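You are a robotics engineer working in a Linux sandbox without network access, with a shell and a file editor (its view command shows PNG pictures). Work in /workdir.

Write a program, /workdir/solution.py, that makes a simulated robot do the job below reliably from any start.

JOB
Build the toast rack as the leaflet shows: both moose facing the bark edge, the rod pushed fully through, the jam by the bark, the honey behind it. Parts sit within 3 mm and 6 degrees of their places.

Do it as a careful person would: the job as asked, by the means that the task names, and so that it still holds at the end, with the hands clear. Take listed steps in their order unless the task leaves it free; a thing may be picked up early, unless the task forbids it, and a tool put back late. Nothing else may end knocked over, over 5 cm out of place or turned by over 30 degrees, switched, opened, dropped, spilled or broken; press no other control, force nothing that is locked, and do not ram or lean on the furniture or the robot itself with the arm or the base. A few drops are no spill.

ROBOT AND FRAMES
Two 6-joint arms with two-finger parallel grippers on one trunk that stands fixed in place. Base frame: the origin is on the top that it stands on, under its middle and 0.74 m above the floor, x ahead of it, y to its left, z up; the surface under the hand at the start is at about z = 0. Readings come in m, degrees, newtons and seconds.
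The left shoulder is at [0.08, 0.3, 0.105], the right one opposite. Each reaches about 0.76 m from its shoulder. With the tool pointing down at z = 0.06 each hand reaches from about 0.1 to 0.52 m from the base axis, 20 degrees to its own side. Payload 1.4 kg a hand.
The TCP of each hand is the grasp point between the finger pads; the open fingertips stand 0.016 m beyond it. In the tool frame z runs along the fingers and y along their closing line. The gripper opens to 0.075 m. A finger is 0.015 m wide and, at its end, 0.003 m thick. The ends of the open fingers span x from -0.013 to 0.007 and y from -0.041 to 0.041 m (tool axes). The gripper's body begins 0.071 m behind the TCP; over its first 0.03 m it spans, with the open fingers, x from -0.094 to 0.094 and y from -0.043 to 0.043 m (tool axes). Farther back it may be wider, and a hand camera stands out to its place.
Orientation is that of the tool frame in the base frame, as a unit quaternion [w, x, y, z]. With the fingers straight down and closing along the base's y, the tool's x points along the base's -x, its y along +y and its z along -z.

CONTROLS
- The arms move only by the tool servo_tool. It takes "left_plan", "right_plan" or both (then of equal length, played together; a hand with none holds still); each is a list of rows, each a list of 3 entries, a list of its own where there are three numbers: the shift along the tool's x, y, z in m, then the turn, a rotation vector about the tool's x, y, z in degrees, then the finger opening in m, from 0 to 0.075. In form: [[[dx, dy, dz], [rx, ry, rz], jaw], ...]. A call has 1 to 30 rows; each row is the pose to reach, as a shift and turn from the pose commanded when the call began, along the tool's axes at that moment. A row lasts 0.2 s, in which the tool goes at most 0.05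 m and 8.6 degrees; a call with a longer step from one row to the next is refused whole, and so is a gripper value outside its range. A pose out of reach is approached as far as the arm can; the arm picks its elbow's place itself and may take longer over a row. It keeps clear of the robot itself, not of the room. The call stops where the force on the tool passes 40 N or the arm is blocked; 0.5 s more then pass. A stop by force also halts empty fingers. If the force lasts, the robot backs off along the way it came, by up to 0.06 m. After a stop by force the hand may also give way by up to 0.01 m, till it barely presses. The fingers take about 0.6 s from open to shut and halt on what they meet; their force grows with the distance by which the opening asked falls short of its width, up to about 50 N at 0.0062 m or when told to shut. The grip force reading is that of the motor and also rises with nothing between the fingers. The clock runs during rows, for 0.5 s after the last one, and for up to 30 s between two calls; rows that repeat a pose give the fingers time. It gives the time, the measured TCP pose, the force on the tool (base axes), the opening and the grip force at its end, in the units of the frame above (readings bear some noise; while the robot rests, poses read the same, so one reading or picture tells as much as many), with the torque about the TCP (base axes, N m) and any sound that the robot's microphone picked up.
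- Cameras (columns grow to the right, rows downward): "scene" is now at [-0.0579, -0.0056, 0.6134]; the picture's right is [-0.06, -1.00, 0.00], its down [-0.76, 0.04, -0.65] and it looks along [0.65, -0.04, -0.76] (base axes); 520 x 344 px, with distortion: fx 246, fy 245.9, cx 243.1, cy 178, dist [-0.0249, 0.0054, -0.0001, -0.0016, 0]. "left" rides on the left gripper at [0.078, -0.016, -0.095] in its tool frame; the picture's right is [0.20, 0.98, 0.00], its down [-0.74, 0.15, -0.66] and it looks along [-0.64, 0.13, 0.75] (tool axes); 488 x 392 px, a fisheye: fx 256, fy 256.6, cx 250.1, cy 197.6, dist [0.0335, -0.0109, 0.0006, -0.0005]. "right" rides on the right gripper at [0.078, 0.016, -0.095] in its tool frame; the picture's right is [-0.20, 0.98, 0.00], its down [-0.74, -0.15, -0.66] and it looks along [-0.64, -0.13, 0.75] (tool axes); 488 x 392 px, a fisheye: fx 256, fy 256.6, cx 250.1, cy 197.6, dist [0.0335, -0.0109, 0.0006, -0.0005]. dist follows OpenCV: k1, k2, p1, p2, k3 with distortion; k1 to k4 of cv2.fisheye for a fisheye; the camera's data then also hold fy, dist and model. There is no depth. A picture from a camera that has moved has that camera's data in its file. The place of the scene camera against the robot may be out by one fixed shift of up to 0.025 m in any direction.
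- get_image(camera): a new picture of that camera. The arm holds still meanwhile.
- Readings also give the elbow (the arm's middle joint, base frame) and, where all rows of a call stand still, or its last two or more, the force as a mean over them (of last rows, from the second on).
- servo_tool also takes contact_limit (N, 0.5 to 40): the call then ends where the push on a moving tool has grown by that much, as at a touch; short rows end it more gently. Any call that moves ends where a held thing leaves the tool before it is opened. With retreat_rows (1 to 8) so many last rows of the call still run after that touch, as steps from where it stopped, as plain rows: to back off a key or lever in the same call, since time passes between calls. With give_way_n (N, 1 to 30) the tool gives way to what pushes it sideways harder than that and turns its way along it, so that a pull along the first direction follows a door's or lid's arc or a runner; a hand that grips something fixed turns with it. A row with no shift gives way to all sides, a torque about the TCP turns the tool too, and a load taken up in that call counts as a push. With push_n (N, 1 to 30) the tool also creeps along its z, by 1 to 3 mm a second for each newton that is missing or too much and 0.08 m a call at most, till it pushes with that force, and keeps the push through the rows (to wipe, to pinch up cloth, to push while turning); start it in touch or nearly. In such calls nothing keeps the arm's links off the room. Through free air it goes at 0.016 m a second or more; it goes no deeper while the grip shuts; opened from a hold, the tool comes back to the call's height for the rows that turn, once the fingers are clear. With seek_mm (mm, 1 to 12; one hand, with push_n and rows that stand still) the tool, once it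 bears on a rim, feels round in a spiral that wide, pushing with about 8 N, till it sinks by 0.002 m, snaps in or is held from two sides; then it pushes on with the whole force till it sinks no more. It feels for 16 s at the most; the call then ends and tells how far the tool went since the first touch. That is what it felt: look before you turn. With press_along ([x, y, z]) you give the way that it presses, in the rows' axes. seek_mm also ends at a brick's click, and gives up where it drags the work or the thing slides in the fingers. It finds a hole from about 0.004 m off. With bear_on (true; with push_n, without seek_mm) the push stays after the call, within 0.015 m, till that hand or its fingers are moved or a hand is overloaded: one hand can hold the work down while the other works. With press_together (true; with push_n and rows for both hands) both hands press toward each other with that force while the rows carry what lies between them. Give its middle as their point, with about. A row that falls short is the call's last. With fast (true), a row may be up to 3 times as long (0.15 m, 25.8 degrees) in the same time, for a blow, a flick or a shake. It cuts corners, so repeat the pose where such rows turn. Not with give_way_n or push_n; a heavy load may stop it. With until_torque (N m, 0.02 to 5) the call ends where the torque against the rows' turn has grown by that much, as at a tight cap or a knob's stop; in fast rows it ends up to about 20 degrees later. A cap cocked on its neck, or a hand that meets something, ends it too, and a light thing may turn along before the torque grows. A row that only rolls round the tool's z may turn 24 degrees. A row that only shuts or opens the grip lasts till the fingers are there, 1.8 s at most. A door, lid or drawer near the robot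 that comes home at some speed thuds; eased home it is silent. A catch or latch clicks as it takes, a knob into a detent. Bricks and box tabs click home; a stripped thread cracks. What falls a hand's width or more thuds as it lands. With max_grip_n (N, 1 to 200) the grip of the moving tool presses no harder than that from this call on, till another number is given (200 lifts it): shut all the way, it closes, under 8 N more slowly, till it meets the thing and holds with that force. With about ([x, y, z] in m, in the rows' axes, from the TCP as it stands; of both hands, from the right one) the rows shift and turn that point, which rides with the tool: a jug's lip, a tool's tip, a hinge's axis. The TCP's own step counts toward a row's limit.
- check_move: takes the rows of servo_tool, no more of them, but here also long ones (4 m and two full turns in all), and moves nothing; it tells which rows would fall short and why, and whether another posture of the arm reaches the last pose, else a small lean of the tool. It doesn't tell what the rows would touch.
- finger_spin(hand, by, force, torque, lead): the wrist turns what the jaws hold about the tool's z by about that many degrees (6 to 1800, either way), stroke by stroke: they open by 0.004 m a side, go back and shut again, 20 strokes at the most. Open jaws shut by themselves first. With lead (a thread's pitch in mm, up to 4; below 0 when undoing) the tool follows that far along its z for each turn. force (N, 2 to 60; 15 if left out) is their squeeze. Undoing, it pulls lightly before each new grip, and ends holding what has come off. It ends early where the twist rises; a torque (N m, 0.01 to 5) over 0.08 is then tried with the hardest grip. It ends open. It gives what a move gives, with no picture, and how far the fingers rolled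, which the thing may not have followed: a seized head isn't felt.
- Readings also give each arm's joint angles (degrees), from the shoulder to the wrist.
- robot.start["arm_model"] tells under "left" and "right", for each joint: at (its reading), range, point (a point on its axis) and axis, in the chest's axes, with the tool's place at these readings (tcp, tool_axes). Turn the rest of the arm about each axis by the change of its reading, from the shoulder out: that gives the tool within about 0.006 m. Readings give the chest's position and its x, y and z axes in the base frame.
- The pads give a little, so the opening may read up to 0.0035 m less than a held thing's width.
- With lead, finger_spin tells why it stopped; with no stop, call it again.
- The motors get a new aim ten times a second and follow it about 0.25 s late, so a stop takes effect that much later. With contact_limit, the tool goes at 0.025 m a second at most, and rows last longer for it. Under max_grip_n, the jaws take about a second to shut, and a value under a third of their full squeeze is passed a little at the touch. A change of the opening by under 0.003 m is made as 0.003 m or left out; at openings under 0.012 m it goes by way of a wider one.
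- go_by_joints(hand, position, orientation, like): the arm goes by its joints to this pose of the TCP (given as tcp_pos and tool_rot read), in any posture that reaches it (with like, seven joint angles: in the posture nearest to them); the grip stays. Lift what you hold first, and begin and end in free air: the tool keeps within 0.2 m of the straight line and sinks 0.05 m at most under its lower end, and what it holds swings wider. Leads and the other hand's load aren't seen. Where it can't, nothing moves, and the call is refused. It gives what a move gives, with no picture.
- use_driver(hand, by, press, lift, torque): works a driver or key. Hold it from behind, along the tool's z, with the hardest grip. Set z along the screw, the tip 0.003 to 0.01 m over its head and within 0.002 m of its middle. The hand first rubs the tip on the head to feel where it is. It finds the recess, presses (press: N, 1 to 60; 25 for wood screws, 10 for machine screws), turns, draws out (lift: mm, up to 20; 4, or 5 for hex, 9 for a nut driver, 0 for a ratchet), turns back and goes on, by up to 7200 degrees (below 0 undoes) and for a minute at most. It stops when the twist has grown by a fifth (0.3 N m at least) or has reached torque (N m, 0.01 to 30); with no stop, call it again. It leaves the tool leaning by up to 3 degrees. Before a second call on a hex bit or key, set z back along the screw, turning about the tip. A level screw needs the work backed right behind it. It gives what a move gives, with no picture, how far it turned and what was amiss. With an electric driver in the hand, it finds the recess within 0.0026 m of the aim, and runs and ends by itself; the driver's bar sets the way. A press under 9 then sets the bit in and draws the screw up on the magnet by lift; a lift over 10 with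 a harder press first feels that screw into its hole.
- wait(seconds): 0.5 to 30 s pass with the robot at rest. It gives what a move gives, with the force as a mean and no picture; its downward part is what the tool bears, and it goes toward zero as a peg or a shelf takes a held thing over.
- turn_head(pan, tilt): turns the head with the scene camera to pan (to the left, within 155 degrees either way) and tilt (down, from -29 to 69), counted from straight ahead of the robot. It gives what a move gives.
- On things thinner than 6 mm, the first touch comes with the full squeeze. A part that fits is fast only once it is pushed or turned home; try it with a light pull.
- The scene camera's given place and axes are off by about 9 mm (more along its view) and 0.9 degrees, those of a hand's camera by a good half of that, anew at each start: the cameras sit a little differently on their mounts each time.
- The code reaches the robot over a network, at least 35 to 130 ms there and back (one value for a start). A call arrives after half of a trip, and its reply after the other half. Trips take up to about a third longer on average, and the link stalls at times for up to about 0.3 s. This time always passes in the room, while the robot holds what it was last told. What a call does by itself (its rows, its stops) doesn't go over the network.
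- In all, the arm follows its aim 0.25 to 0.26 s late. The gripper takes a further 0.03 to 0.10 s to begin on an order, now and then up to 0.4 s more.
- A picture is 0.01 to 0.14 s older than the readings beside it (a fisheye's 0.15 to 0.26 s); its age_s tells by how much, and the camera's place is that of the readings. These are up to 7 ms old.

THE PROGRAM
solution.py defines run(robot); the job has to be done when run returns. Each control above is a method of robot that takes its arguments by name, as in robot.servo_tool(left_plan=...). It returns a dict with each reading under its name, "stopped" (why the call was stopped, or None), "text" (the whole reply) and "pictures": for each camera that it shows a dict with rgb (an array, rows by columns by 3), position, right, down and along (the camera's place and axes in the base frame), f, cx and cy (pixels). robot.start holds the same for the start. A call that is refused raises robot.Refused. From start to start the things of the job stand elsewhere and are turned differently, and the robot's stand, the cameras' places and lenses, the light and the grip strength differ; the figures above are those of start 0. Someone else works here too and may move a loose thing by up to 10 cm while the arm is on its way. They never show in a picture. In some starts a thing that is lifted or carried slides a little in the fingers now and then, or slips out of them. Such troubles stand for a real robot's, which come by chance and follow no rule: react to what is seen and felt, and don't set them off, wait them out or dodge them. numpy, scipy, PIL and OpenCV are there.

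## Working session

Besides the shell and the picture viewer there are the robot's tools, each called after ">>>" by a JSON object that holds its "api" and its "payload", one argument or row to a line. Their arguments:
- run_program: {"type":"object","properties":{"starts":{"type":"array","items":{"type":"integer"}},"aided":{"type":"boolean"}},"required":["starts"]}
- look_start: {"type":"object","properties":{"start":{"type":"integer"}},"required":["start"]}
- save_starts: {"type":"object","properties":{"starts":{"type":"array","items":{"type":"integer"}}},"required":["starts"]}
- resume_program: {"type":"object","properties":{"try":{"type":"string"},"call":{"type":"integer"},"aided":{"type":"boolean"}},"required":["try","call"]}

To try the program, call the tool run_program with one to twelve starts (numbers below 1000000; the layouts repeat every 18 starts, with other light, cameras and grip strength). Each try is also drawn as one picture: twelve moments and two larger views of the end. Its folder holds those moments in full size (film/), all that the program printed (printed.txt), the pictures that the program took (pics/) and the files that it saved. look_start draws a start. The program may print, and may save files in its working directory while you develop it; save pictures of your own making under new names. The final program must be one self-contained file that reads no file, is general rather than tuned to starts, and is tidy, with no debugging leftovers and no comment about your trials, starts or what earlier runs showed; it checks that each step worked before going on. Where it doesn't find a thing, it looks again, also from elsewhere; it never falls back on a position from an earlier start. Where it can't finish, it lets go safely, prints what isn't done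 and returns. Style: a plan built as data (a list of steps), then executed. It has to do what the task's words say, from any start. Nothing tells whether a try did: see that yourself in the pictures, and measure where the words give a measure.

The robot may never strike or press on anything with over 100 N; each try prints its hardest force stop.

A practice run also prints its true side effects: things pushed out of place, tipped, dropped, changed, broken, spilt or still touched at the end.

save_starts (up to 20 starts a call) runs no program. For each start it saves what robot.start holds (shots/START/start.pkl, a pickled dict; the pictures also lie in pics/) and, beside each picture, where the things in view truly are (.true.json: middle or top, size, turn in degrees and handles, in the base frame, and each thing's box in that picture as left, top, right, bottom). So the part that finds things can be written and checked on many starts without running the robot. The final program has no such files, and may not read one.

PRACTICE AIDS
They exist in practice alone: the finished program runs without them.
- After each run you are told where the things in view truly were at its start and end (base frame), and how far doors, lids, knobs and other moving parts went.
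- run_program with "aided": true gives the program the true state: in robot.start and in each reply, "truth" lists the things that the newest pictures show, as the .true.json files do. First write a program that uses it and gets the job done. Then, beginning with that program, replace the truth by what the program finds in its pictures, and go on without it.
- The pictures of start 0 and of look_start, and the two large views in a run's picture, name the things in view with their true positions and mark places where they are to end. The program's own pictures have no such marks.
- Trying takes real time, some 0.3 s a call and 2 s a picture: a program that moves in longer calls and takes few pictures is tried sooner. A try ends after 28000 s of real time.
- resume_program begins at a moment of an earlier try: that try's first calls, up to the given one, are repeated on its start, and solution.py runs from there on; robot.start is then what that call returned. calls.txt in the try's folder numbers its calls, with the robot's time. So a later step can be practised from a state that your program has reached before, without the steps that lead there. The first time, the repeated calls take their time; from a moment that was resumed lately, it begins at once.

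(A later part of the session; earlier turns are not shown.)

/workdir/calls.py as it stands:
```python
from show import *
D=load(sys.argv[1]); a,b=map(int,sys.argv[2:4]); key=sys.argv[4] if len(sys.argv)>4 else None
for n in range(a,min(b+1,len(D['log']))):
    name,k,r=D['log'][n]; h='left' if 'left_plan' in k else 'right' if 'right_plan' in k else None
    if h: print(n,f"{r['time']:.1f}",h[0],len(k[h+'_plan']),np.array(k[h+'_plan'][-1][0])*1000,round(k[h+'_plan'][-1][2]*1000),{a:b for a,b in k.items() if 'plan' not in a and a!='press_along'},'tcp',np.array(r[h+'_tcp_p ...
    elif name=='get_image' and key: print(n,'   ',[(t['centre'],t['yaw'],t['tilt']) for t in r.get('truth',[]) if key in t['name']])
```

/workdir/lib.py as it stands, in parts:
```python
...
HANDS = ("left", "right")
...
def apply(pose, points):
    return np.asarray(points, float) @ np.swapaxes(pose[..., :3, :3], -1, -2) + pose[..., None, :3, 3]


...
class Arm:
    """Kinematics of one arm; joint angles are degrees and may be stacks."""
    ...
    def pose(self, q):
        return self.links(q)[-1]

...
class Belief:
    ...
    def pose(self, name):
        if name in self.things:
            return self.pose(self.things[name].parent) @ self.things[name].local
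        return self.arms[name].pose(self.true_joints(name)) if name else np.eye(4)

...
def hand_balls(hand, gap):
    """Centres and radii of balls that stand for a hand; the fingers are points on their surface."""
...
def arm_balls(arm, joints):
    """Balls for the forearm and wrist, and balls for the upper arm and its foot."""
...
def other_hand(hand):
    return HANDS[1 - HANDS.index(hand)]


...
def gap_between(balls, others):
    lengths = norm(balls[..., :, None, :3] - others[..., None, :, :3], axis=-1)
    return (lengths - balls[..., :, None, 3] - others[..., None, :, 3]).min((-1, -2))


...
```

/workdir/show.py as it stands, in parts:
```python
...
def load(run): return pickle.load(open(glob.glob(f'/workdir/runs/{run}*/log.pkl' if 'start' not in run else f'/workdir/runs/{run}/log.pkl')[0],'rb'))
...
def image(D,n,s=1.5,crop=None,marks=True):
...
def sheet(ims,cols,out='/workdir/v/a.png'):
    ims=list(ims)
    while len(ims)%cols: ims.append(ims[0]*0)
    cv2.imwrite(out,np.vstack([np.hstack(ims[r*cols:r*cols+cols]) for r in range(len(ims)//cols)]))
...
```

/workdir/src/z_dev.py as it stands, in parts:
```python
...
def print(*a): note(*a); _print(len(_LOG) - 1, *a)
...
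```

```bash
cd /workdir; python show.py 021_start48 notes 370 680 | cut -c1-170
```

```text
370 # second opinion 0 [-0.  0.  0.  0. -0. -0.]
371 # STOP  ['right hand out of reach, approached as far as the arm can']
372 # STOP  ['right hand out of reach, approached as far as the arm can']
373 # STOP  ['right hand out of reach, approached as far as the arm can']
374 # STOP  ['right hand out of reach, approached as far as the arm can']
377 # second opinion 0 [-0.  0.  0.  0. -0. -0.]
381 # way in ['block']
384 # hover -1 0 [ 0.3  2.6 -0.7  0.   0.5  0.1]
387 # hover -1 0 [ 0.2 -1.3  0.8 -0.1  0.1 -0.1]
390 # hover -1 0 [-0.9 -0.1 -0.9  0.1  0.2 -0.1]
391 # STOP 6 (left hand): the force on the tool changed by as much as w []
391 # down 0.98 [-0.4, 1.4, -0.2]
391 # height 16.41
395 # hover -1 0.9 [-0.7  0.8 -0.3  0.3 -0.2 -0. ]
398 # hover -1 0.9 [-0.2  0.7 -0.1  0.1  0.   0.1]
401 # hover -1 0.9 [-0.1  0.5  0.2  0.1 -0.   0.1]
402 # STOP 6 (left hand): the force on the tool changed by as much as w []
402 # down 0.02 [-1.6, 2.2, 0.3]
402 # height 17.33
406 # hover -1 -0.9 [ 1.1  0.8  1.8 -0.1  0.2 -0.2]
409 # hover -1 -0.9 [ 0.4  0.4 -0.7  0.  -0.1  0.2]
410 # STOP 7 (left hand): the force on the tool changed by as much as w []
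410 # down 0.33 [-0.6, 3.1, 0.1]
410 # height 16.98
414 # hover -1 1.8 [-0.7 -1.5  0.  -0.3  0.  -0.2]
417 # hover -1 1.8 [-0.5 -1.2  0.7 -0.2 -0.  -0.2]
420 # hover -1 1.8 [ 0.1 -0.7  0.1  0.  -0.  -0.2]
423 # hover -1 1.8 [-0.7 -0.1 -0.9  0.1  0.   0.1]
424 # STOP 6 (left hand): the force on the tool changed by as much as w []
424 # down 0.87 [0.4, -0.2, 0.3]
424 # height 16.13
428 # hover -1 -1.8 [1.3 2.6 1.2 0.3 0.1 0.1]
431 # hover -1 -1.8 [ 1.  -0.7  0.2 -0.1 -0.1  0. ]
434 # hover -1 -1.8 [ 0.4 -0.2 -0.7 -0.  -0.   0. ]
435 # STOP 7 (left hand): the force on the tool changed by as much as w []
435 # down 0.31 [-2.0, 2.5, -0.8]
435 # height 16.8
436 # Setback at 'set a moose into slot 7, facing the bark': the second moose did not go in
442 # way in ['block']
446 # second opinion 0 [-0.  0.  0.  0. -0. -0.]
449 # second opinion 0 [-0.  0.  0.  0. -0. -0.]
452 # second opinion 0 [-0.  0.  0.  0. -0. -0.]
453 # STOP  ['right hand out of reach, approached as far as the arm can']
454 # STOP  ['right hand out of reach, approached as far as the arm can']
457 # second opinion 0 [-0.  0.  0.  0. -0. -0.]
461 # way in ['block']
464 # hover 0 0 [ 0.9 -0.2 -0.9 -0.2  0.   0.1]
467 # hover 0 0 [ 0.8 -0.2 -0.  -0.3 -0.   0.1]
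470 # hover 0 0 [ 0.3  0.6  1.6  0.1 -0.2  0. ]
473 # hover 0 0 [ 0.2  0.7  0.9  0.1 -0.1  0.1]
474 # STOP 8 (left hand): the force on the tool changed by as much as w []
474 # down 5.88 [-0.4, -0.8, 0.1]
475 # STOP 4 (left hand): the force on the tool changed by as much as w []
475 # onward [-0.8  0.2  8.7  0.1 -0.2 -0.1] [-1.4, 1.3, -0.9]
475 # height 8.66
480 # second opinion 0 [-0.  0.  0.  0. -0. -0.]
483 # second opinion 0 [-0.  0.  0.  0. -0. -0.]
486 # second opinion 0 [-0.  0.  0.  0. -0. -0.]
487 # STOP  ['right hand out of reach, approached as far as the arm can']
488 # STOP  ['right hand out of reach, approached as far as the arm can']
489 # STOP  ['right hand out of reach, approached as far as the arm can']
490 # STOP  ['right hand out of reach, approached as far as the arm can']
491 # STOP  ['right hand out of reach, approached as far as the arm can']
492 # STOP  ['right hand out of reach, approached as far as the arm can']
493 # STOP  ['right hand out of reach, approached as far as the arm can']
494 # STOP  ['right hand out of reach, approached as far as the arm can']
497 # second opinion 0 [-0.  0.  0.  0. -0. -0.]
501 # way in ['block']
504 # hover -1 0 [ 1.   0.3 -1.9 -0.   0.1 -0.3]
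505 # STOP 6 (left hand): the force on the tool changed by as much as w []
505 # down 1.09 [-0.4, 2.0, 0.5]
505 # height 16.16
509 # hover -1 0 [-0.3  0.   1.1 -0.  -0.1  0.2]
510 # STOP 7 (left hand): the force on the tool changed by as much as w []
510 # down 0.43 [-0.4, 1.4, 0.2]
510 # height 16.7
516 # second opinion 0 [-0.  0.  0.  0. -0. -0.]
519 # second opinion 0 [-0.  0.  0.  0. -0. -0.]
522 # second opinion 0 [-0.  0.  0.  0. -0. -0.]
525 # second opinion 0 [-0.  0.  0.  0. -0. -0.]
526 # STOP  ['right hand out of reach, approached as far as the arm can']
527 # STOP  ['right hand out of reach, approached as far as the arm can']
528 # STOP  ['right hand out of reach, approached as far as the arm can']
528 # Setback at 'set a moose into slot 7, facing the bark': the right hand found no clear way
531 # STOP  ['right hand out of reach, approached as far as the arm can']
532 # STOP  ['right hand out of reach, approached as far as the arm can']
533 # STOP  ['right hand out of reach, approached as far as the arm can']
533 # Setback at 'set a moose into slot 7, facing the bark': the right hand found no clear way
536 # STOP  ['right hand out of reach, approached as far as the arm can']
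537 # STOP  ['right hand out of reach, approached as far as the arm can']
538 # STOP  ['right hand out of reach, approached as far as the arm can']
538 # Setback at 'set a moose into slot 7, facing the bark': the right hand found no clear way
541 # STOP  ['right hand out of reach, approached as far as the arm can']
542 # STOP  ['right hand out of reach, approached as far as the arm can']
543 # STOP  ['right hand out of reach, approached as far as the arm can']
543 # Setback at 'set a moose into slot 7, facing the bark': the right hand found no clear way
546 # STOP  ['right hand out of reach, approached as far as the arm can']
547 # STOP  ['right hand out of reach, approached as far as the arm can']
548 # STOP  ['right hand out of reach, approached as far as the arm can']
548 # Setback at 'set a moose into slot 7, facing the bark': the right hand found no clear way
551 # STOP  ['right hand out of reach, approached as far as the arm can']
552 # STOP  ['right hand out of reach, approached as far as the arm can']
553 # STOP  ['right hand out of reach, approached as far as the arm can']
553 # Setback at 'set a moose into slot 7, facing the bark': the right hand found no clear way
556 # STOP  ['right hand out of reach, approached as far as the arm can']
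557 # STOP  ['right hand out of reach, approached as far as the arm can']
558 # STOP  ['right hand out of reach, approached as far as the arm can']
558 # Setback at 'set a moose into slot 7, facing the bark': the right hand found no clear way
561 # STOP  ['right hand out of reach, approached as far as the arm can']
565 # way in ['block', 'second moose']
568 # hover 0 0 [-1.5  0.2 -2.   0.1  0.4 -0. ]
571 # hover 0 0 [-0.5 -0.8 -0.8 -0.3  0.1  0. ]
574 # hover 0 0 [ 0.5  0.   1.7  0.  -0.   0.1]
575 # STOP 9 (left hand): the force on the tool changed by as much as w []
575 # down 5.87 [-0.5, 1.1, -0.6]
576 # STOP 4 (left hand): the force on the tool changed by as much as w []
576 # onward [-0.5  0.8  8.1 -0.2 -0.2 -0. ] [-0.5, 1.6, -1.0]
576 # height 8.14
581 # second opinion 0 [ 0. -0.  0.  0. -0.  0.]
584 # second opinion 0 [ 0.  0.  0.  0. -0.  0.]
587 # second opinion 0 [ 0.  0.  0.  0. -0.  0.]
590 # second opinion 0 [ 0.  0.  0.  0. -0.  0.]
594 # way in ['block']
597 # hover 1 0 [ 0.4 -0.2  0.1  0.4 -0.1  0.3]
598 # down 10.66 [0.3, -1.5, 0.1]
599 # upright [ 2.2 -0.9  6.1 -0.7 -0.9 -0.1] [1.0, 0.1, 12.7]
600 # onward [10.7 -2.2  1.2 -0.4 -2.3  0.2] [1.4, 1.4, 11.4]
600 # height 1.22
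604 # placed second moose [] [ 0. -0.  0.  0. -0. -0.]
634 # loose second moose [339.   -9.5  25. ] False
643 # loose second moose [291.2 -73.9  25. ] False
652 # loose second moose [256.1 -60.4  25. ] False
661 # loose second moose [ 123.2 -169.9   25. ] True [ 97.  -52.5  41.5] [ 0.1  1.  -0. ] [-1.   0.1 -0. ] None
661 # Setback at 'set a moose into slot 7, facing the bark': the second moose does not stand right
663 # take second moose 1 left [ 7.9 -0.  -7.4] [-1.   0.   0.2] 6.0 None
669 # before ['second moose']
672 # at ['second moose'] [ 0.   0.2 -0.2 -0.3 -0.2  0.3]
673 # shut 5.5
674 # pass [389.9  87.1 150.4] right [-18.   0.  56.] [ 0.4  0.  -0.9] block
```

```bash
cd /workdir; python show.py 021_start55 notes 560 720 | cut -c1-170; echo; python show.py 021_start53 notes 140 275 | cut -c1-170
```

```text
561 # placed tall fir ['tall fir'] [-0.   0.1 -0.2  0.3 -0.4  0.1]
561 # take first moose 1 left [ 0.  0. 49.] [-0.4  0.  -0.9] 6.0 moose board
565 # before ['first moose']
568 # at ['first moose'] [-0.9  0.1 -1.6 -0.1 -0.1 -0.2]
569 # shut 5.3
573 # way in ['moose board', 'first moose']
576 # hover 0 0 [ 0.1 -0.4  0.1 -0.4  0.1  0.2]
577 # down 15.19 [1.1, -0.5, 4.3]
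577 # height -1.19
581 # placed first moose ['first moose'] [ 0.2  0.2 -1.6 -0.8  0.1 -0.4]
581 # take first moose 0.69 left [-22.   0.  67.] [ 0.1  0.  -1. ] 6.0 block
585 # before ['first moose']
588 # at ['first moose'] [-0.8 -0.7  0.  -0.2 -0.2  0.2]
589 # shut 5.3
593 # way in ['block', 'first moose']
596 # hover 0 0 [ 0.2  0.9 -0.7  0.3 -0.3  0. ]
599 # hover 0 0 [ 0.6  0.1 -0.1  0.2 -0.   0.1]
602 # hover 0 0 [ 0.5  0.  -0.   0.2 -0.   0.1]
603 # STOP 6 (left hand): the force on the tool changed by as much as w []
603 # down 1.32 [-0.7, 1.1, -1.0]
603 # height 12.68
608 # second opinion 1 [-0.7  0.4 -0.1  0.2  1.6 -0. ]
611 # second opinion 2 [ 0.6  0.1  0.5  0.1 -0.5  0.3]
615 # way in ['block', 'first moose']
618 # hover -1 0 [-0.1  1.4 -0.3  0.1  0.1 -0. ]
621 # hover -1 0 [ 0.2 -0.6  0.7 -0.1 -0.1 -0. ]
624 # hover -1 0 [ 0.2 -0.6  0.6 -0.1 -0.1 -0. ]
627 # hover -1 0 [-0.7  0.4 -0.7  0.   0.  -0. ]
628 # down 7.05 [0.3, -0.7, 6.7]
629 # upright [-10.9   1.3   2.4   0.    1.8   0. ] [-3.0, -0.3, 13.5]
629 # height 2.39
633 # placed first moose ['first moose'] [ 0.7 -1.   4.6  3.6  0.5  1.1]
633 # Setback at 'set a moose into slot 7, facing the bark': the first moose does not stand right
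635 # take first moose 1 left [-22.   0.  67.] [ 0.4  0.  -0.9] 6.0 block
640 # before []
668 # loose first moose [266.2  67.4  25. ] False
677 # loose first moose [249.3   0.1  25. ] False
686 # loose first moose [258.8 132.8  25. ] False
695 # loose first moose [190.5  68.3  25. ] False
710 # loose first moose [228.2 123.2  25. ] False
719 # loose first moose [188.4 126.9  25. ] False

142 # hover 0 0 [-0.8 -1.7 -1.7  0.   0.2 -0. ]
145 # hover 0 0 [-0.1 -0.8 -1.  -0.1  0.2 -0. ]
148 # hover 0 0 [ 0.3 -0.2  0.7 -0.1 -0.2 -0.2]
149 # STOP 5 (right hand): the force on the tool changed by as much as  []
149 # down -2.5 [-0.7, -0.5, -0.7]
149 # height 16.5
155 # second opinion 1 [-1.8  0.2 -1.1  0.3  2.2  0.1]
158 # second opinion 2 [ 0.8  0.3 -0.1  0.5 -0.5  0. ]
162 # way in ['block', 'first small fir']
165 # hover 1 0 [ 0.5 -0.7  0.1  0.2 -0.6  0. ]
168 # hover 1 0 [-0.6 -0.9  0.6 -0.3  0.3  0. ]
171 # hover 1 0 [-0.1 -0.2 -0.2  0.2  0.  -0.2]
172 # STOP 8 (right hand): the force on the tool changed by as much as  []
172 # down 4.08 [0.5, 1.1, 1.4]
173 # STOP 13 (right hand): the force on the tool changed by as much as []
173 # upright [-5.3  0.7 13.2  0.   7.4  0.2] [-0.8, 0.6, 4.7]
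173 # height 13.23
177 # hover -1 0 [ 0.8 -1.3  1.9 -0.4  0.4 -0.1]
180 # hover -1 0 [ 0.  -0.4  0.5 -0.  -0.   0.2]
181 # STOP 7 (right hand): the force on the tool changed by as much as  []
181 # down 4.47 [-1.9, -0.6, -0.8]
182 # STOP 16 (right hand): the force on the tool changed by as much as []
182 # upright [-3.4 -1.   9.3 -0.5 -3.3  0.5] [-1.2, -1.2, -0.3]
183 # STOP 5 (right hand): the force on the tool changed by as much as  []
183 # onward [-3.1 -1.2  9.6 -0.7 -2.7  0.8] [-0.3, -1.9, -0.7]
183 # height 9.62
189 # second opinion 1 [ 10.3   0.2   0.9   0.2 -10.1   0.3]
192 # second opinion 2 [-1.2 -0.1  0.5  0.  -0.3 -0. ]
196 # way in ['block', 'first small fir']
199 # hover 1 0 [-0.6  0.2 -0.1  0.2 -0.2  0.1]
200 # STOP 8 (right hand): the force on the tool changed by as much as  []
200 # down 4.78 [-0.3, -0.5, 0.1]
201 # STOP 15 (right hand): the force on the tool changed by as much as []
201 # upright [-2.4  0.3 13.3  0.2  5.8  0. ] [-0.6, 0.8, 3.2]
201 # height 13.32
205 # hover -1 0.9 [ 1.4 -2.3  0.4 -0.4  0.  -0.4]
208 # hover -1 0.9 [ 0.1  0.1  0.   0.1 -0.1 -0. ]
209 # STOP 5 (right hand): the force on the tool changed by as much as  []
209 # down -0.7 [-1.4, -0.8, 0.8]
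209 # height 18.29
213 # hover 1 -0.9 [ 0.3  1.9 -2.7  0.2 -0.3  0.3]
216 # hover 1 -0.9 [ 0.3  0.4 -0.4 -0.   0.   0. ]
217 # STOP 8 (right hand): the force on the tool changed by as much as  []
217 # down 4.78 [-0.8, -2.0, -0.1]
218 # STOP 14 (right hand): the force on the tool changed by as much as []
218 # upright [-3.7  0.3 13.4  0.6  6.   0.1] [-0.9, 0.5, 3.0]
218 # height 13.41
222 # hover -1 1.8 [-0.2 -2.1  1.2 -0.5  0.2  0.1]
225 # hover -1 1.8 [-0.2 -0.5 -0.3 -0.1  0.1 -0.1]
226 # STOP 5 (right hand): the force on the tool changed by as much as  []
226 # down -0.8 [-1.2, -0.9, -1.2]
226 # height 18.21
230 # hover 1 -1.8 [ 1.8  4.9 -2.2  0.6 -0.4  0.5]
233 # hover 1 -1.8 [-0.  -0.7  0.5  0.  -0.1  0.2]
236 # hover 1 -1.8 [-0.8 -0.7 -0.1 -0.   0.3 -0.3]
239 # hover 1 -1.8 [ 0.4 -0.4 -0.1 -0.   0.2 -0.2]
240 # STOP 6 (right hand): the force on the tool changed by as much as  []
240 # down -0.03 [-1.2, -1.1, -0.3]
240 # height 17.4
241 # Setback at 'set a small fir into slot 6': the first small fir did not go in
247 # way in ['block', 'first small fir']
250 # hover 0 0 [ 0.2  2.7 -0.1  0.4 -0.4 -0.2]
253 # hover 0 0 [-0.7 -0.  -1.6  0.   0.   0.1]
256 # hover 0 0 [-0.5 -0.4  0.1 -0.1  0.2  0.1]
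257 # STOP 11 (right hand): the force on the tool changed by as much as []
257 # down 11.13 [-0.5, -1.6, -0.3]
258 # STOP 4 (right hand): the force on the tool changed by as much as  []
258 # onward [-0.9  0.4  2.9 -0.1  0.  -0.5] [-1.1, -0.8, 0.7]
258 # height 2.94
262 # placed first small fir ['first small fir'] [ 0.2 -0.2  0.6 -0.2 -0.4 -0.3]
262 # take second medium fir 1 right [ 0.  0. 64.] [-0.3  0.  -1. ] 6.0 block
266 # before ['second medium fir']
269 # at ['second medium fir'] [ 0.8 -0.6 -0.   0.1 -0.   0. ]
270 # shut 5.1
274 # way in ['block', 'second medium fir']
```

```bash
cd /workdir; python show.py 021_start55 list 628 660 | cut -c1-150 | grep -v "fir\|jam\|honey" | head -40; python show.py 021_start55 range 626 660
```

```text
628 # down 7.05 [0.3, -0.7, 6.7]
629 # upright [-10.9   1.3   2.4   0.    1.8   0. ] [-3.0, -0.3, 13.5]
629 # height 2.39
633 p633 l block ok 87 0.94 m8 [-1.8  0.7  0.2  0.2  0.3 -0.1]
640 p640 l block ok 89 0.80 m0 [-0.4 -0.5 -0.1 -0.1  0.   0. ]
640 p640 l second moose ok 102 0.97 m0 [-0.1  0.   0.  -0.  -0.   0. ]
640 # before []
653 p653 l block ok 113 0.97 m2 [ 1.2  1.4  0.1  0.1 -0.1  0.3]
656 p656 l block ok 30 0.75 m1 [ 0.6  0.   0.8 -0.1 -0.1  0.2]
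656 p656 l second moose NO 0 0.00 m0 [0. 0. 0. 0. 0. 0.]
659 p659 l block NO 43 0.72 m1 [-0.6 -0.4 -0.6  0.   0.1 -0.1]
659 p659 l second moose NO 0 0.00 m0 [0. 0. 0. 0. 0. 0.]
```

View /workdir/v/a.png

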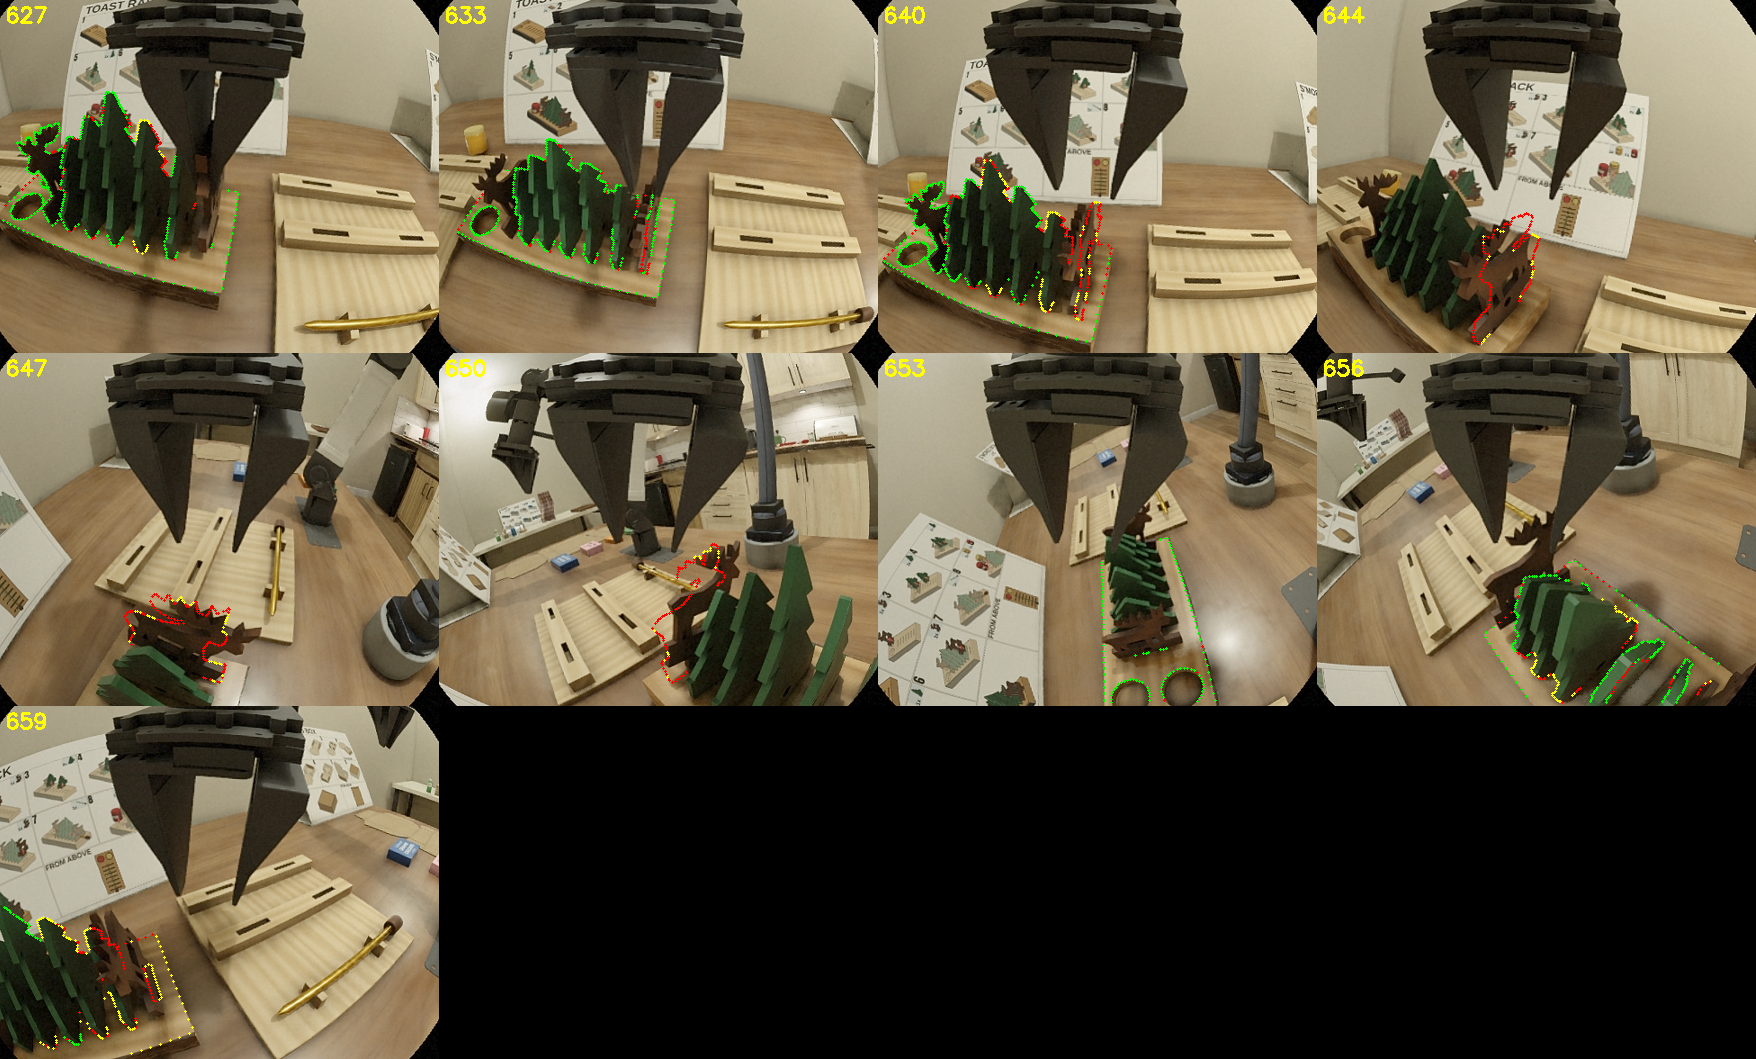

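```bash
cd /workdir; python - <<'E'
from show import *
D=load('021_start55')
sheet([image(D,n,3,crop=c,marks=False) for n,c in ((627,(140,130,340,330)),(633,(140,130,340,330)),(644,(130,190,330,390)),(650,(200,190,400,390)),(659,(40,190,240,390)),(656,(150,150,350,350)))],3)
E
python calls.py 021_start55 627 632 | cut -c1-260
```

```text
628 1039.9 l 8 [ 3.2  0.1 11.8] 0 {'contact_limit': 8} tcp [230.   44.5 114.1] F [0.3, -0.7, 6.7] gap 0.0053 55.2  ["left joints allow a turn about the tool's z of:[180.0, -70.0]"]
629 1044.5 l 20 [-4.6  1.5 11.8] 0 {'contact_limit': 14} tcp [229.6  47.1 108.4] F [-3.0, -0.3, 13.5] gap 0.0053 54.5  ["left joints allow a turn about the tool's z of:[170.0, -70.0]"]
630 1045.6 l 2 [0 0 0] 13 {} tcp [237.   43.5 103.6] F [0.1, 0.6, 1.1] gap 0.0132 0.1  ["left joints allow a turn about the tool's z of:[170.0, -70.0]"]
631 1048.1 l 9 [ -5.4  -1.8 -59.8] 13 {} tcp [235.6  43.9 161.6] F [-0.9, 1.1, -0.7] gap 0.0132 0.1  ["left joints allow a turn about the tool's z of:[170.0, -70.0]"]
```

View /workdir/v/a.png

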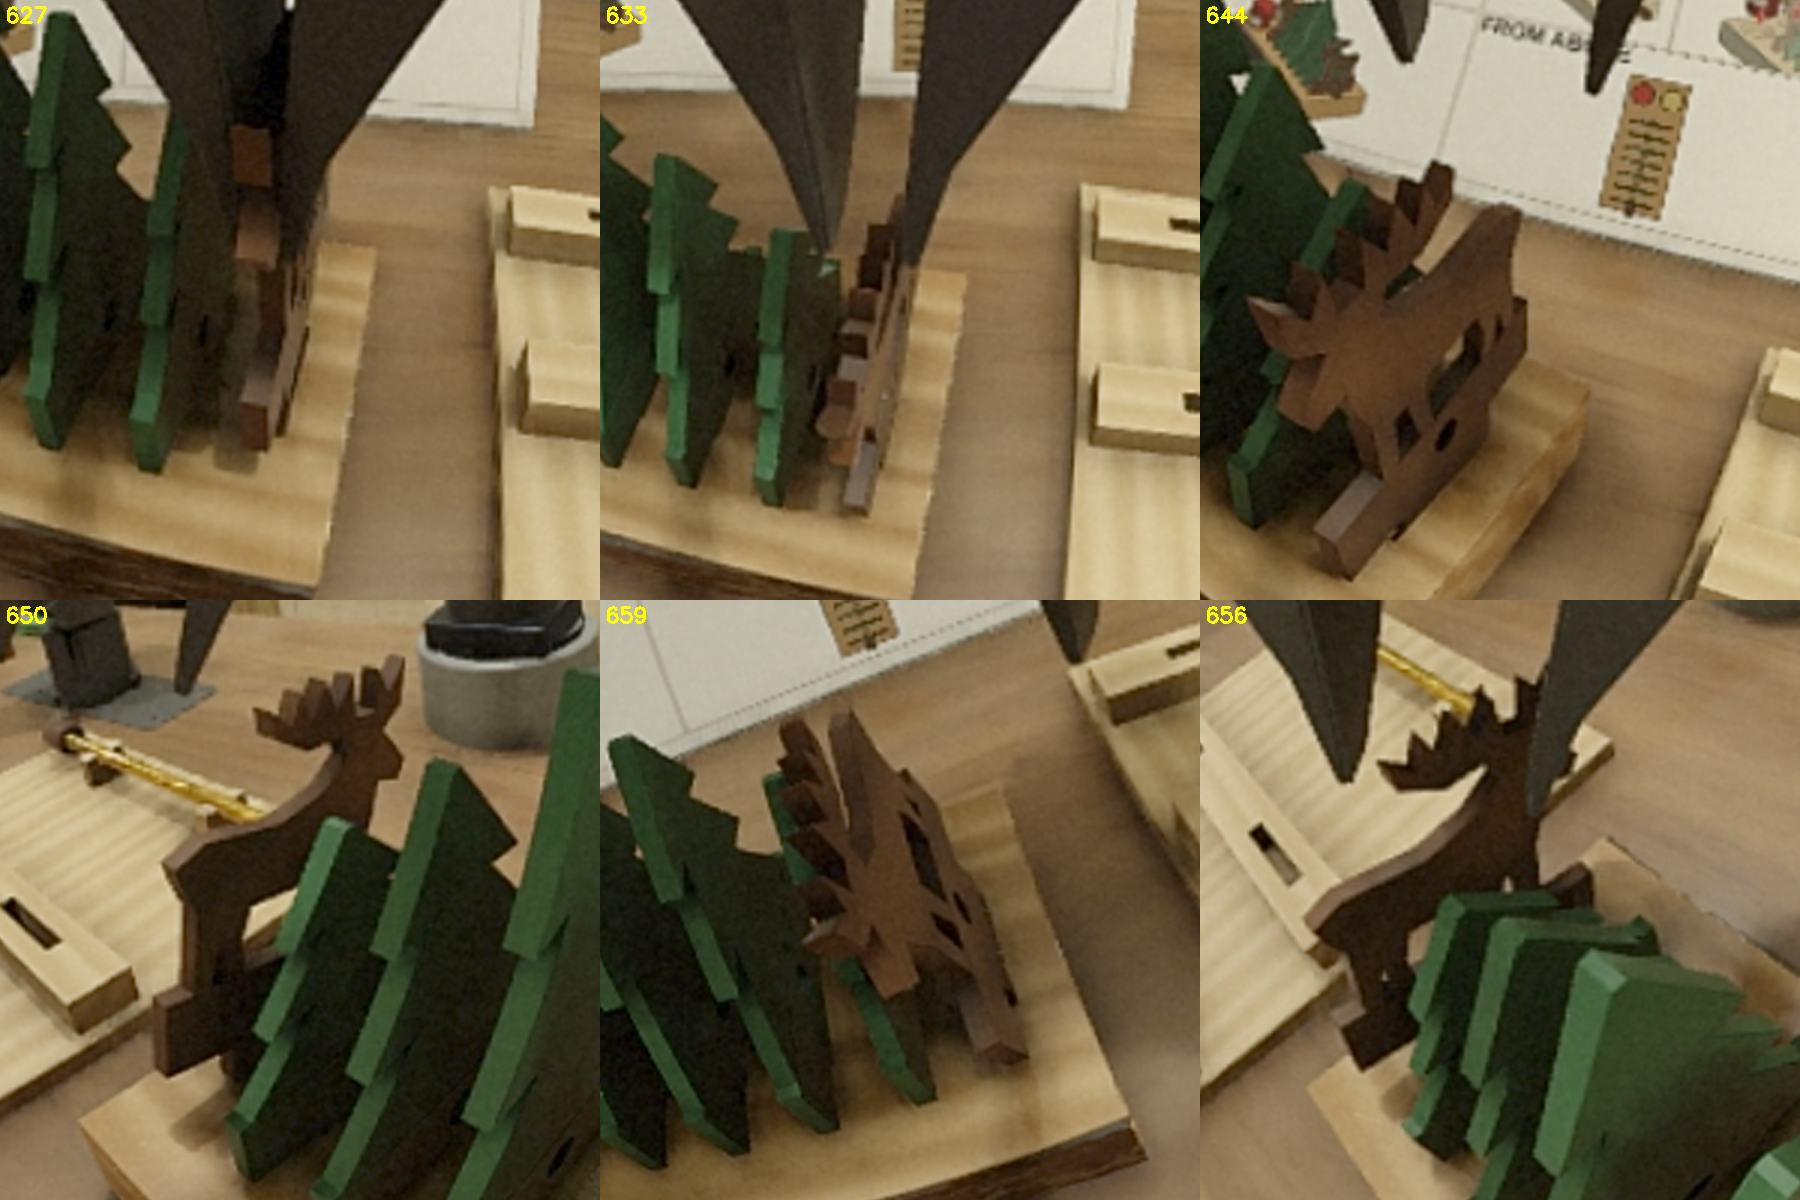

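```bash
cd /workdir; ls runs/021_start48 | grep -v "^cp_" ; python - <<'E'
from show import *
D=load('021_start48')
L=D['log']
for n in (369,371,372,373,374,375,452,453,454,455,486,487,488,489,490,491,492,493,494,495,525,526,527,528,529,530,531,532,533,559,560,561,562,563):
    name,k,r=L[n]
    if name!='servo_tool': continue
    p=[x for x in k if 'plan' in x][0]; h=p[:-5]
    oo=[(a,r[a]) for a in r if 'reach' in a]
    print(n,h[0],len(k[p]),np.array(k[p][-1][0])*1000,np.array(k[p][-1][1]),'q',np.array(r[h+'_joint angles']),'tcp',np.array(r[h+'_tcp_pos'])*1000,str(oo[0][1])[:150] if oo else '')
print(L[528][2]['left_tcp_pos'],L[528][2]['left_joint angles'],L[0][2]['arm_model']['right']['range'])
print(L[527][2]['text'][:700])
E
```

```text
calls.txt
film
film.png
log.pkl
pics
printed.txt
solution.py
371 r 18 [-68.4  94.4 -51.2] [33.  17.6 87.4] q [ 21.4 -15.    0.   95.9  73.6  79.1  14.3] tcp [ 274.3 -170.7  227.4] row 18 (row 18: the arm would meet the other arm; short by 0.01 m and 3.0 degrees)
372 r 3 [ 6.2  8.8 -2.7] [-0.9  1.   2.6] q [ 21.4 -15.    0.   95.9  73.7  79.1  14.3] tcp [ 274.2 -170.8  227.4] row 1 (row 1: the arm would meet the other arm; short by 0.004 m and 1.0 degrees)
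373 r 3 [ 6.1  8.9 -2.6] [-1.   1.   2.6] q [ 21.4 -15.    0.   95.9  73.7  79.1  14.3] tcp [ 274.2 -170.8  227.4] row 1 (row 1: the arm would meet the other arm; short by 0.004 m and 1.0 degrees)
374 r 17 [-14.6  18.8 -56.1] [ -0.1 -15.5 -97.9] q [ 22.3 -17.6   0.   95.6  75.1  80.6   2.4] tcp [ 267.  -183.8  234.7] row 4 (row 4: the arm would meet the other arm; short by 0.008 m and 6.0 degrees)
375 r 16 [-26.5  21.6 -42.8] [ -0.1 -14.6 -84.9] q [ 35.1 -28.7   0.   96.3  72.7  79.8 -70.2] tcp [ 264.4 -170.2  287.1] 
453 r 17 [-43.1 -39.2 117. ] [-39.2 -18.6 -89.3] q [ 15.3 -20.1   0.  101.5  66.7  67.8  -3.3] tcp [ 281.7 -176.6  231.4] row 4 (row 4: the arm would meet the other arm; short by 0.003 m and 3.0 degrees)
454 r 15 [-33.9 -44.7  94.4] [-29.9 -21.8 -75.9] q [ 15.1 -20.1   0.  101.6  66.5  67.3  -3.6] tcp [ 281.9 -176.3  231.2] row 1 (row 1: the arm would meet the other arm; short by 0.009 m and 3.0 degrees)
455 r 15 [-33.3 -45.4  93.9] [-29.7 -21.5 -75.7] q [   4.3    1.3    0.   106.5   67.4   30.8 -108.7] tcp [ 358.3 -155.8  158.2] 
487 r 20 [-71.9  -6.   51.6] [ -23.7   -9.7 -118.5] q [ 13.2 -16.6   0.   97.9  72.6  64.2 -63.3] tcp [ 310.  -203.2  229.4] row 14 (row 14: the arm would meet the other arm; short by 0.006 m and 6.0 degrees)
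488 r 9 [-26.2 -28.3  19.3] [ -3.4  -9.3 -41.5] q [ 13.2 -16.6   0.   97.9  72.6  64.2 -63.3] tcp [ 310.  -203.2  229.4] row 2 (row 2: the arm would meet the other arm; short by 0.005 m and 6.0 degrees)
489 r 9 [-26.2 -28.3  19.3] [ -3.4  -9.3 -41.5] q [ 13.2 -16.6   0.   97.9  72.6  64.2 -63.3] tcp [ 310.1 -203.2  229.4] row 2 (row 2: the arm would meet the other arm; short by 0.006 m and 6.0 degrees)
490 r 9 [ -5.9 -16.4  52.3] [  2.  -17.7 -39.9] q [ 13.2 -16.6   0.   97.9  72.6  64.2 -63.3] tcp [ 310.1 -203.2  229.4] row 1 (row 1: the arm would meet the other arm; short by 0.004 m and 3.0 degrees)
491 r 9 [ -5.9 -16.4  52.3] [  2.  -17.7 -39.9] q [ 13.2 -16.6   0.   97.9  72.6  64.2 -63.3] tcp [ 310.1 -203.2  229.4] row 1 (row 1: the arm would meet the other arm; short by 0.004 m and 3.0 degrees)
492 r 9 [ -5.9 -16.4  52.3] [  2.  -17.7 -39.9] q [ 13.2 -16.6   0.   97.9  72.6  64.2 -63.3] tcp [ 310.1 -203.1  229.4] row 1 (row 1: the arm would meet the other arm; short by 0.004 m and 3.0 degrees)
493 r 6 [ -0.7 -61.5  34.1] [ -5.4 -13.2 -20.8] q [ 13.2 -16.6   0.   97.9  72.6  64.2 -63.3] tcp [ 310.1 -203.1  229.4] row 1 (row 1: the arm would meet the other arm; short by 0.007 m and 3.0 degrees)
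494 r 6 [ -0.7 -61.5  34.1] [ -5.4 -13.2 -20.8] q [ 13.2 -16.6   0.   97.9  72.6  64.2 -63.3] tcp [ 310.1 -203.1  229.4] row 1 (row 1: the arm would meet the other arm; short by 0.007 m and 3.0 degrees)
495 r 9 [ -0.7 -61.5  34.1] [ -5.4 -13.2 -20.8] q [  4.7  -1.3   0.   91.3  74.9  45.1 -98.8] tcp [ 375.5 -187.4  215.8] 
526 r 19 [247.5 -26.  -16.6] [ 27.4  33.6 103.9] q [ 59.6 -29.8   0.   92.7  74.4 104.3 -36.1] tcp [ 222.5 -153.7  306.7] row 3 (row 3: the arm would meet the other arm; short by 0.013 m and 5.0 degrees)
527 r 18 [228.8 -44.  -10.5] [25.7 29.9 98.6] q [ 58.5 -30.    0.   92.9  74.4 103.2 -35.5] tcp [ 222.3 -155.3  305.7] row 2 (row 2: the arm would meet the other arm; short by 0.009 m and 5.0 degrees)
528 r 19 [225.8 -50.1 -11. ] [26.3 29.2 97.4] q [ 58.6 -30.1   0.   92.9  74.4 103.4 -35.2] tcp [ 222.1 -155.6  305.6] row 1 (row 1: the arm would meet the other arm; short by 0.004 m and 3.0 degrees)
529 l 3 [-0. -0.  0.] [-0. -0.  0.] q [ 64.9  16.3   0.   69.2  78.4 113.   58.5] tcp [248.1 -30.4 198.9] 
530 r 3 [ 0.  0. -0.] [ 0. -0.  0.] q [ 58.6 -30.1   0.   92.9  74.4 103.4 -35.2] tcp [ 222.1 -155.6  305.5] 
531 r 18 [225.3 -51.2 -10.8] [26.3 29.3 97.1] q [ 58.6 -30.1   0.   92.9  74.4 103.4 -35.2] tcp [ 222.1 -155.6  305.5] row 1 (row 1: the arm would meet the other arm; short by 0.006 m and 3.0 degrees)
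532 r 19 [225.3 -51.2 -10.8] [26.3 29.3 97.1] q [ 58.7 -30.    0.   92.8  74.6 103.5 -35. ] tcp [ 221.9 -155.7  305.6] row 1 (row 1: the arm would meet the other arm; short by 0.015 m and 2.0 degrees)
533 r 21 [225.3 -51.3 -10.4] [26.3 29.2 97.1] q [ 58.7 -30.    0.   92.8  74.6 103.5 -35. ] tcp [ 221.9 -155.7  305.6] row 2 (row 2: the arm would meet the other arm; short by 0.007 m and 7.0 degrees)
559 l 3 [-0. -0.  0.] [-0. -0.  0.] q [ 64.9  16.3   0.   69.2  78.3 113.   58.5] tcp [248.2 -30.4 198.8] 
560 r 3 [ 0.  0. -0.] [ 0. -0.  0.] q [ 58.7 -29.9   0.   92.7  74.7 103.5 -35. ] tcp [ 222.  -155.6  305.6] 
561 r 18 [225.3 -51.3  -9.7] [26.1 29.  97.1] q [ 58.7 -29.9   0.   92.7  74.7 103.6 -35. ] tcp [ 222.  -155.6  305.6] row 1 (row 1: the arm would meet the other arm; short by 0.006 m and 3.0 degrees)
562 r 19 [225.3 -51.3  -9.7] [26.1 29.  97.1] q [-20.  -18.7   0.   94.9  75.7  88.4   2.7] tcp [ 281.5 -373.4  239.2] 
563 l 7 [-22.  -27.8  92.9] [-0.3  9.7 -0.2] q [ 56.5  34.    0.   58.5  74.9 103.8  51.7] tcp [308.5 -64.9 129.3] 
[0.2481, -0.0304, 0.1989] [64.9, 16.3, 0.0, 69.2, 78.4, 113.0, 58.5] [[-148.0, 173.0], [-88.0, 118.0], [0.0, 0.0], [2.0, 175.0], [-88.0, 88.0], [2.0, 178.0], [-118.0, 118.0]]
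time: 803.7
left_tcp_pos: [0.2481, -0.0304, 0.1989]
left_tool_rot: [0.239, 0.027, 0.97, -0.027]
left_ft_force: [0.1, -0.4, -0.1]
left_torque: [-0.03, -0.04, 0.01]
left_finger_gap: 0.005
left_finger_force: 54.8
left_joint angles: [64.9, 16.3, 0.0, 69.2, 78.4, 113.0, 58.5]
left_elbow: [0.1001, 0.2151, 0.358]
right_tcp_pos: [0.2223, -0.1553, 0.3057]
right_tool_rot: [0.376, -0.648, 0.662, -0.033]
right_ft_force: [-3.5, -0.5, 2.5]
right_torque: [0.06, -0.37, 0.32]
right_finger_gap: 0.0127
right_finger_force: 0.1
right_joint angles: [58.5, -30.0, 0.0, 92.9, 74.4, 103.2, -35.5]
right_elbow: [0.0011, -0.396, 0.3341]
right hand out of reach, approached as far as the arm can: row 2 (row 2: the arm wou
```

```bash
cd /workdir; cat lo.py; cat > t15.py <<'E'
from lo import *
import glob,collections
cnt=collections.Counter()
for f in sorted(glob.glob('runs/0[12]*/log.pkl')):
    if int(f[5:8])<18: continue
    D=pickle.load(open(f,'rb')); L=D['log']
    if 'arm_model' not in L[0][2]: continue
    arms={h:Arm(L[0][2],h) for h in HANDS}; last=None
    for n,(name,k,r) in enumerate(L):
        oo=[(a,r[a]) for a in r if 'out of reach' in a]
        if not oo: continue
        why=str(oo[0][1]).split(': ',1)[1].split(';')[0]; h=oo[0][0].split()[0]; cnt[why]+=1
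        q={x:np.delete(r[x+'_joint angles'],2) for x in HANDS}
        if last is not None and norm(q[h]-last)<3: continue
        last=q[h]
        def balls(x):
            b=hand_balls(x,r[x+'_finger_gap']*1000); t=np.c_[apply(arms[x].pose(q[x]),b[:,:3]),b[:,3]]; fo,up=arm_balls(arms[x],q[x])
            return {'fing':t[b[:,3]==0],'body':t[b[:,3]==19],'wrist':t[b[:,3]==32],'cam':t[(b[:,3]==25)|(b[:,3]==9)],'fore':fo[:8],'knuck':fo[8:],'foot':up[:4],'upper':up[4:]}
        A,B=balls(h),balls(other_hand(h))
        if 'other' in why: d=sorted((round(gap_between(A[a],B[b])),a,b) for a in A for b in B)[:3]
        else: d=sorted((round(gap_between(A[a],A[b])),a,b) for a in('fing','body','wrist','cam') for b in('foot','upper'))[:2],q[h]
        print(f[5:16],n,h[0],why[:40],d)
print(cnt)
E
python t15.py | cut -c1-190
```

```text
"""load 'loose' events (belief + pictures) offline"""
from show import *
import lib
from lib import *
lib.note=lambda *a:None; lib.FORCE_CORNER=0
def belief_of(S):
    arms={h:Arm(S['start'],h) for h in HANDS}; b=Belief(arms); b.cov,b.errors,b.joints=S['cov'].copy(),{h:v.copy() for h,v in S['errors'].items()},dict(S['joints'])
    b.things={n:Thing(p,l,JARS.get(s) or vars(lib).get(s or ''),r) for n,(p,l,s,r) in S['things'].items()}; return b
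def pictures_of(D,e): return [Picture(D['log'][n][2]['pictures'][h],h,q,g) for n,h,q,g in e['pics']]
def survey_pics(D,b=10**9):
    out={}
    for e in D['ev']:
        if e['kind']=='fit' and e['pic']<=b: out[e['pic']]=(e['pic'],e['hand'],e['joints'],e['gap'])
    return list(out.values())
def truth_at(D,n,word):
    out=None
    for name,k,r in D['log'][:n+1]:
        T=[t for t in r.get('truth',[]) if word in t['name']]
        out=T or out
    return out
020_start43 216 l the arm would meet the other arm [(442, 'fing', 'foot'), (448, 'body', 'foot'), (449, 'body', 'upper')]
021_start46 533 l the arm would meet the robot's body ([(0, 'fing', 'foot'), (10, 'fing', 'upper')], array([ 37.3, -25.6, 136. ,  74.9,  92.7, -34.9]))
021_start48 320 r the arm would meet the other arm [(125, 'cam', 'body'), (149, 'cam', 'fing'), (160, 'cam', 'wrist')]
021_start48 366 r the arm would meet the other arm [(160, 'cam', 'body'), (179, 'cam', 'cam'), (183, 'foot', 'cam')]
021_start48 367 r the arm would meet the other arm [(157, 'cam', 'body'), (180, 'upper', 'cam'), (181, 'foot', 'cam')]
021_start48 371 r the arm would meet the other arm [(184, 'upper', 'cam'), (186, 'foot', 'cam'), (231, 'foot', 'body')]
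021_start48 374 r the arm would meet the other arm [(184, 'upper', 'cam'), (187, 'foot', 'cam'), (228, 'cam', 'knuck')]
021_start48 453 r the arm would meet the other arm [(201, 'upper', 'cam'), (206, 'foot', 'cam'), (213, 'cam', 'cam')]
021_start48 487 r the arm would meet the other arm [(124, 'cam', 'body'), (130, 'cam', 'knuck'), (138, 'cam', 'wrist')]
021_start48 526 r the arm would meet the other arm [(147, 'upper', 'cam'), (148, 'fore', 'cam'), (197, 'fore', 'knuck')]
021_start52 216 r joint 4 at its end (1 is at the shoulder ([(107, 'cam', 'upper'), (166, 'body', 'upper')], array([45.7, 42.6, 44.2, 87.5, 92.7, 41.6]))
Counter({'the arm would meet the other arm': 40, "the arm would meet the robot's body": 3, 'joint 4 at its end (1 is at the shoulder)': 1})
```

```bash
cd /workdir; python show.py 021_start48 notes 285 325 | cut -c1-150; echo; python show.py 020_start43 notes 170 220 | cut -c1-150; python calls.py 020_start43 205 218 | cut -c1-130
```

```text
285 # second opinion 0 [ 0.  0.  0.  0. -0.  0.]
288 # second opinion 0 [ 0.  0.  0.  0. -0.  0.]
291 # second opinion 0 [ 0.  0.  0.  0. -0.  0.]
294 # second opinion 0 [ 0.  0.  0.  0. -0.  0.]
298 # way in ['block']
301 # hover 0 0 [ 1.3  0.2 12.7 -1.  -1.  -0.2]
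304 # hover 0 0 [27.3 -0.3  4.4  0.4 -5.1  0.6]
307 # hover 0 0 [11.4 -3.1 -0.8 -0.5 -2.   0.6]
310 # hover 0 0 [-3.5 -4.9 -2.4 -0.9  0.9  0. ]
311 # STOP 6 (left hand): the force on the tool changed by as much as w []
311 # down -3.42 [-0.2, 1.7, 0.5]
311 # height 17.42
316 # second opinion 0 [-0.  0.  0.  0. -0. -0.]
319 # second opinion 0 [-0.  0.  0.  0. -0. -0.]
320 # STOP  ['right hand out of reach, approached as far as the arm can']
323 # second opinion 0 [-0.  0.  0.  0. -0. -0.]

171 # at ['second medium fir'] [ 0.8 -0.6  0.3 -0.4  0.1 -0.3]
172 # shut 5.3
176 # way in ['block', 'second medium fir']
179 # hover 0 0 1 [ 0.6  0.4 -2.6  0.2  0.2 -0.3]
182 # hover 0 0 1 [-1.2 -0.1 -0.1 -0.   0.3 -0.4]
185 # hover 0 0 1 [-0.4  0.3  0.7  0.1  0.1  0.3]
186 # down 12.27 [-0.1, 1.8, 4.0]
186 # height 1.73
190 # placed second medium fir ['second medium fir'] [-0.   0.4  0.7  0.2  0.   0.1]
190 # take first medium fir 1 right [ 0.  0. 64.] [-0.4  0.  -0.9] 6.0 block
194 # before ['first medium fir']
197 # at ['first medium fir'] [ 1.   0.4 -0.5  0.1 -0.1 -0. ]
198 # shut 5.2
202 # way in ['block', 'first medium fir']
205 # hover 0 0 1 [ 0.7  1.3 -0.5 -0.   0.1 -0. ]
208 # hover 0 0 1 [ 0.2  0.2  1.1  0.1 -0.2 -0.1]
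209 # STOP 11 (right hand): the force on the tool changed by as much as []
209 # down 9.53 [0.7, 2.7, 0.5]
209 # height 4.47
215 # second opinion 1 [-1.6  0.1 -2.   0.1  1.9  0.1]
216 # STOP  ['left hand out of reach, approached as far as the arm can']
219 # second opinion 2 [-0.3  0.3 -0.2  0.3 -0.2  0. ]
206 330.2 r 3 [-1.   1.3 -0.2] 0 {} tcp [300.   60.9 119.9] F [-0.8, -1.4, -0.1] gap 0.0051 50.9  ["right joints allow a turn abou
209 334.3 r 11 [ 8.7  0.4 19.3] 0 {'contact_limit': 8} tcp [297.9  61.8 104.9] F [0.7, 2.7, 0.5] gap 0.0051 51.2 stopped in row 11
210 336.2 r 6 [ -7.9  -0.2 -17.9] 0 {} tcp [299.1  62.4 123.1] F [1.1, 0.3, 0.6] gap 0.0051 50.7  ["right joints allow a turn abou
211 337.7 r 4 [-4.1 -0.1 -9.2] 0 {} tcp [298.3  62.4 133. ] F [-1.4, 0.4, 0.1] gap 0.0051 50.8  ["right joints allow a turn about 
212 342.4 r 11 [  2.8 -59.1 -46.6] 0 {} tcp [278.3   2.6 176.9] F [-0.8, -0.6, -0.5] gap 0.0051 50.8  ["right joints allow a turn 
213 346.4 l 16 [  71.1 -290.2    2.6] 13 {} tcp [320.5  78.1 196.7] F [0.0, -0.8, -0.6] gap 0.0132 0.0  ["left joints allow a turn
216 350.6 l 11 [ 18.  -81.4 -27. ] 13 {} tcp [293.3 118.1 232.4] F [-0.1, 0.8, -0.5] gap 0.0132 0.1  ['left hand out of reach, app
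217 352.1 l 4 [ 29.5 -51.1 -12.2] 13 {} tcp [239.5  92.2 225.9] F [1.0, -0.7, 1.6] gap 0.0132 0.0  ["left joints allow a turn abou
```

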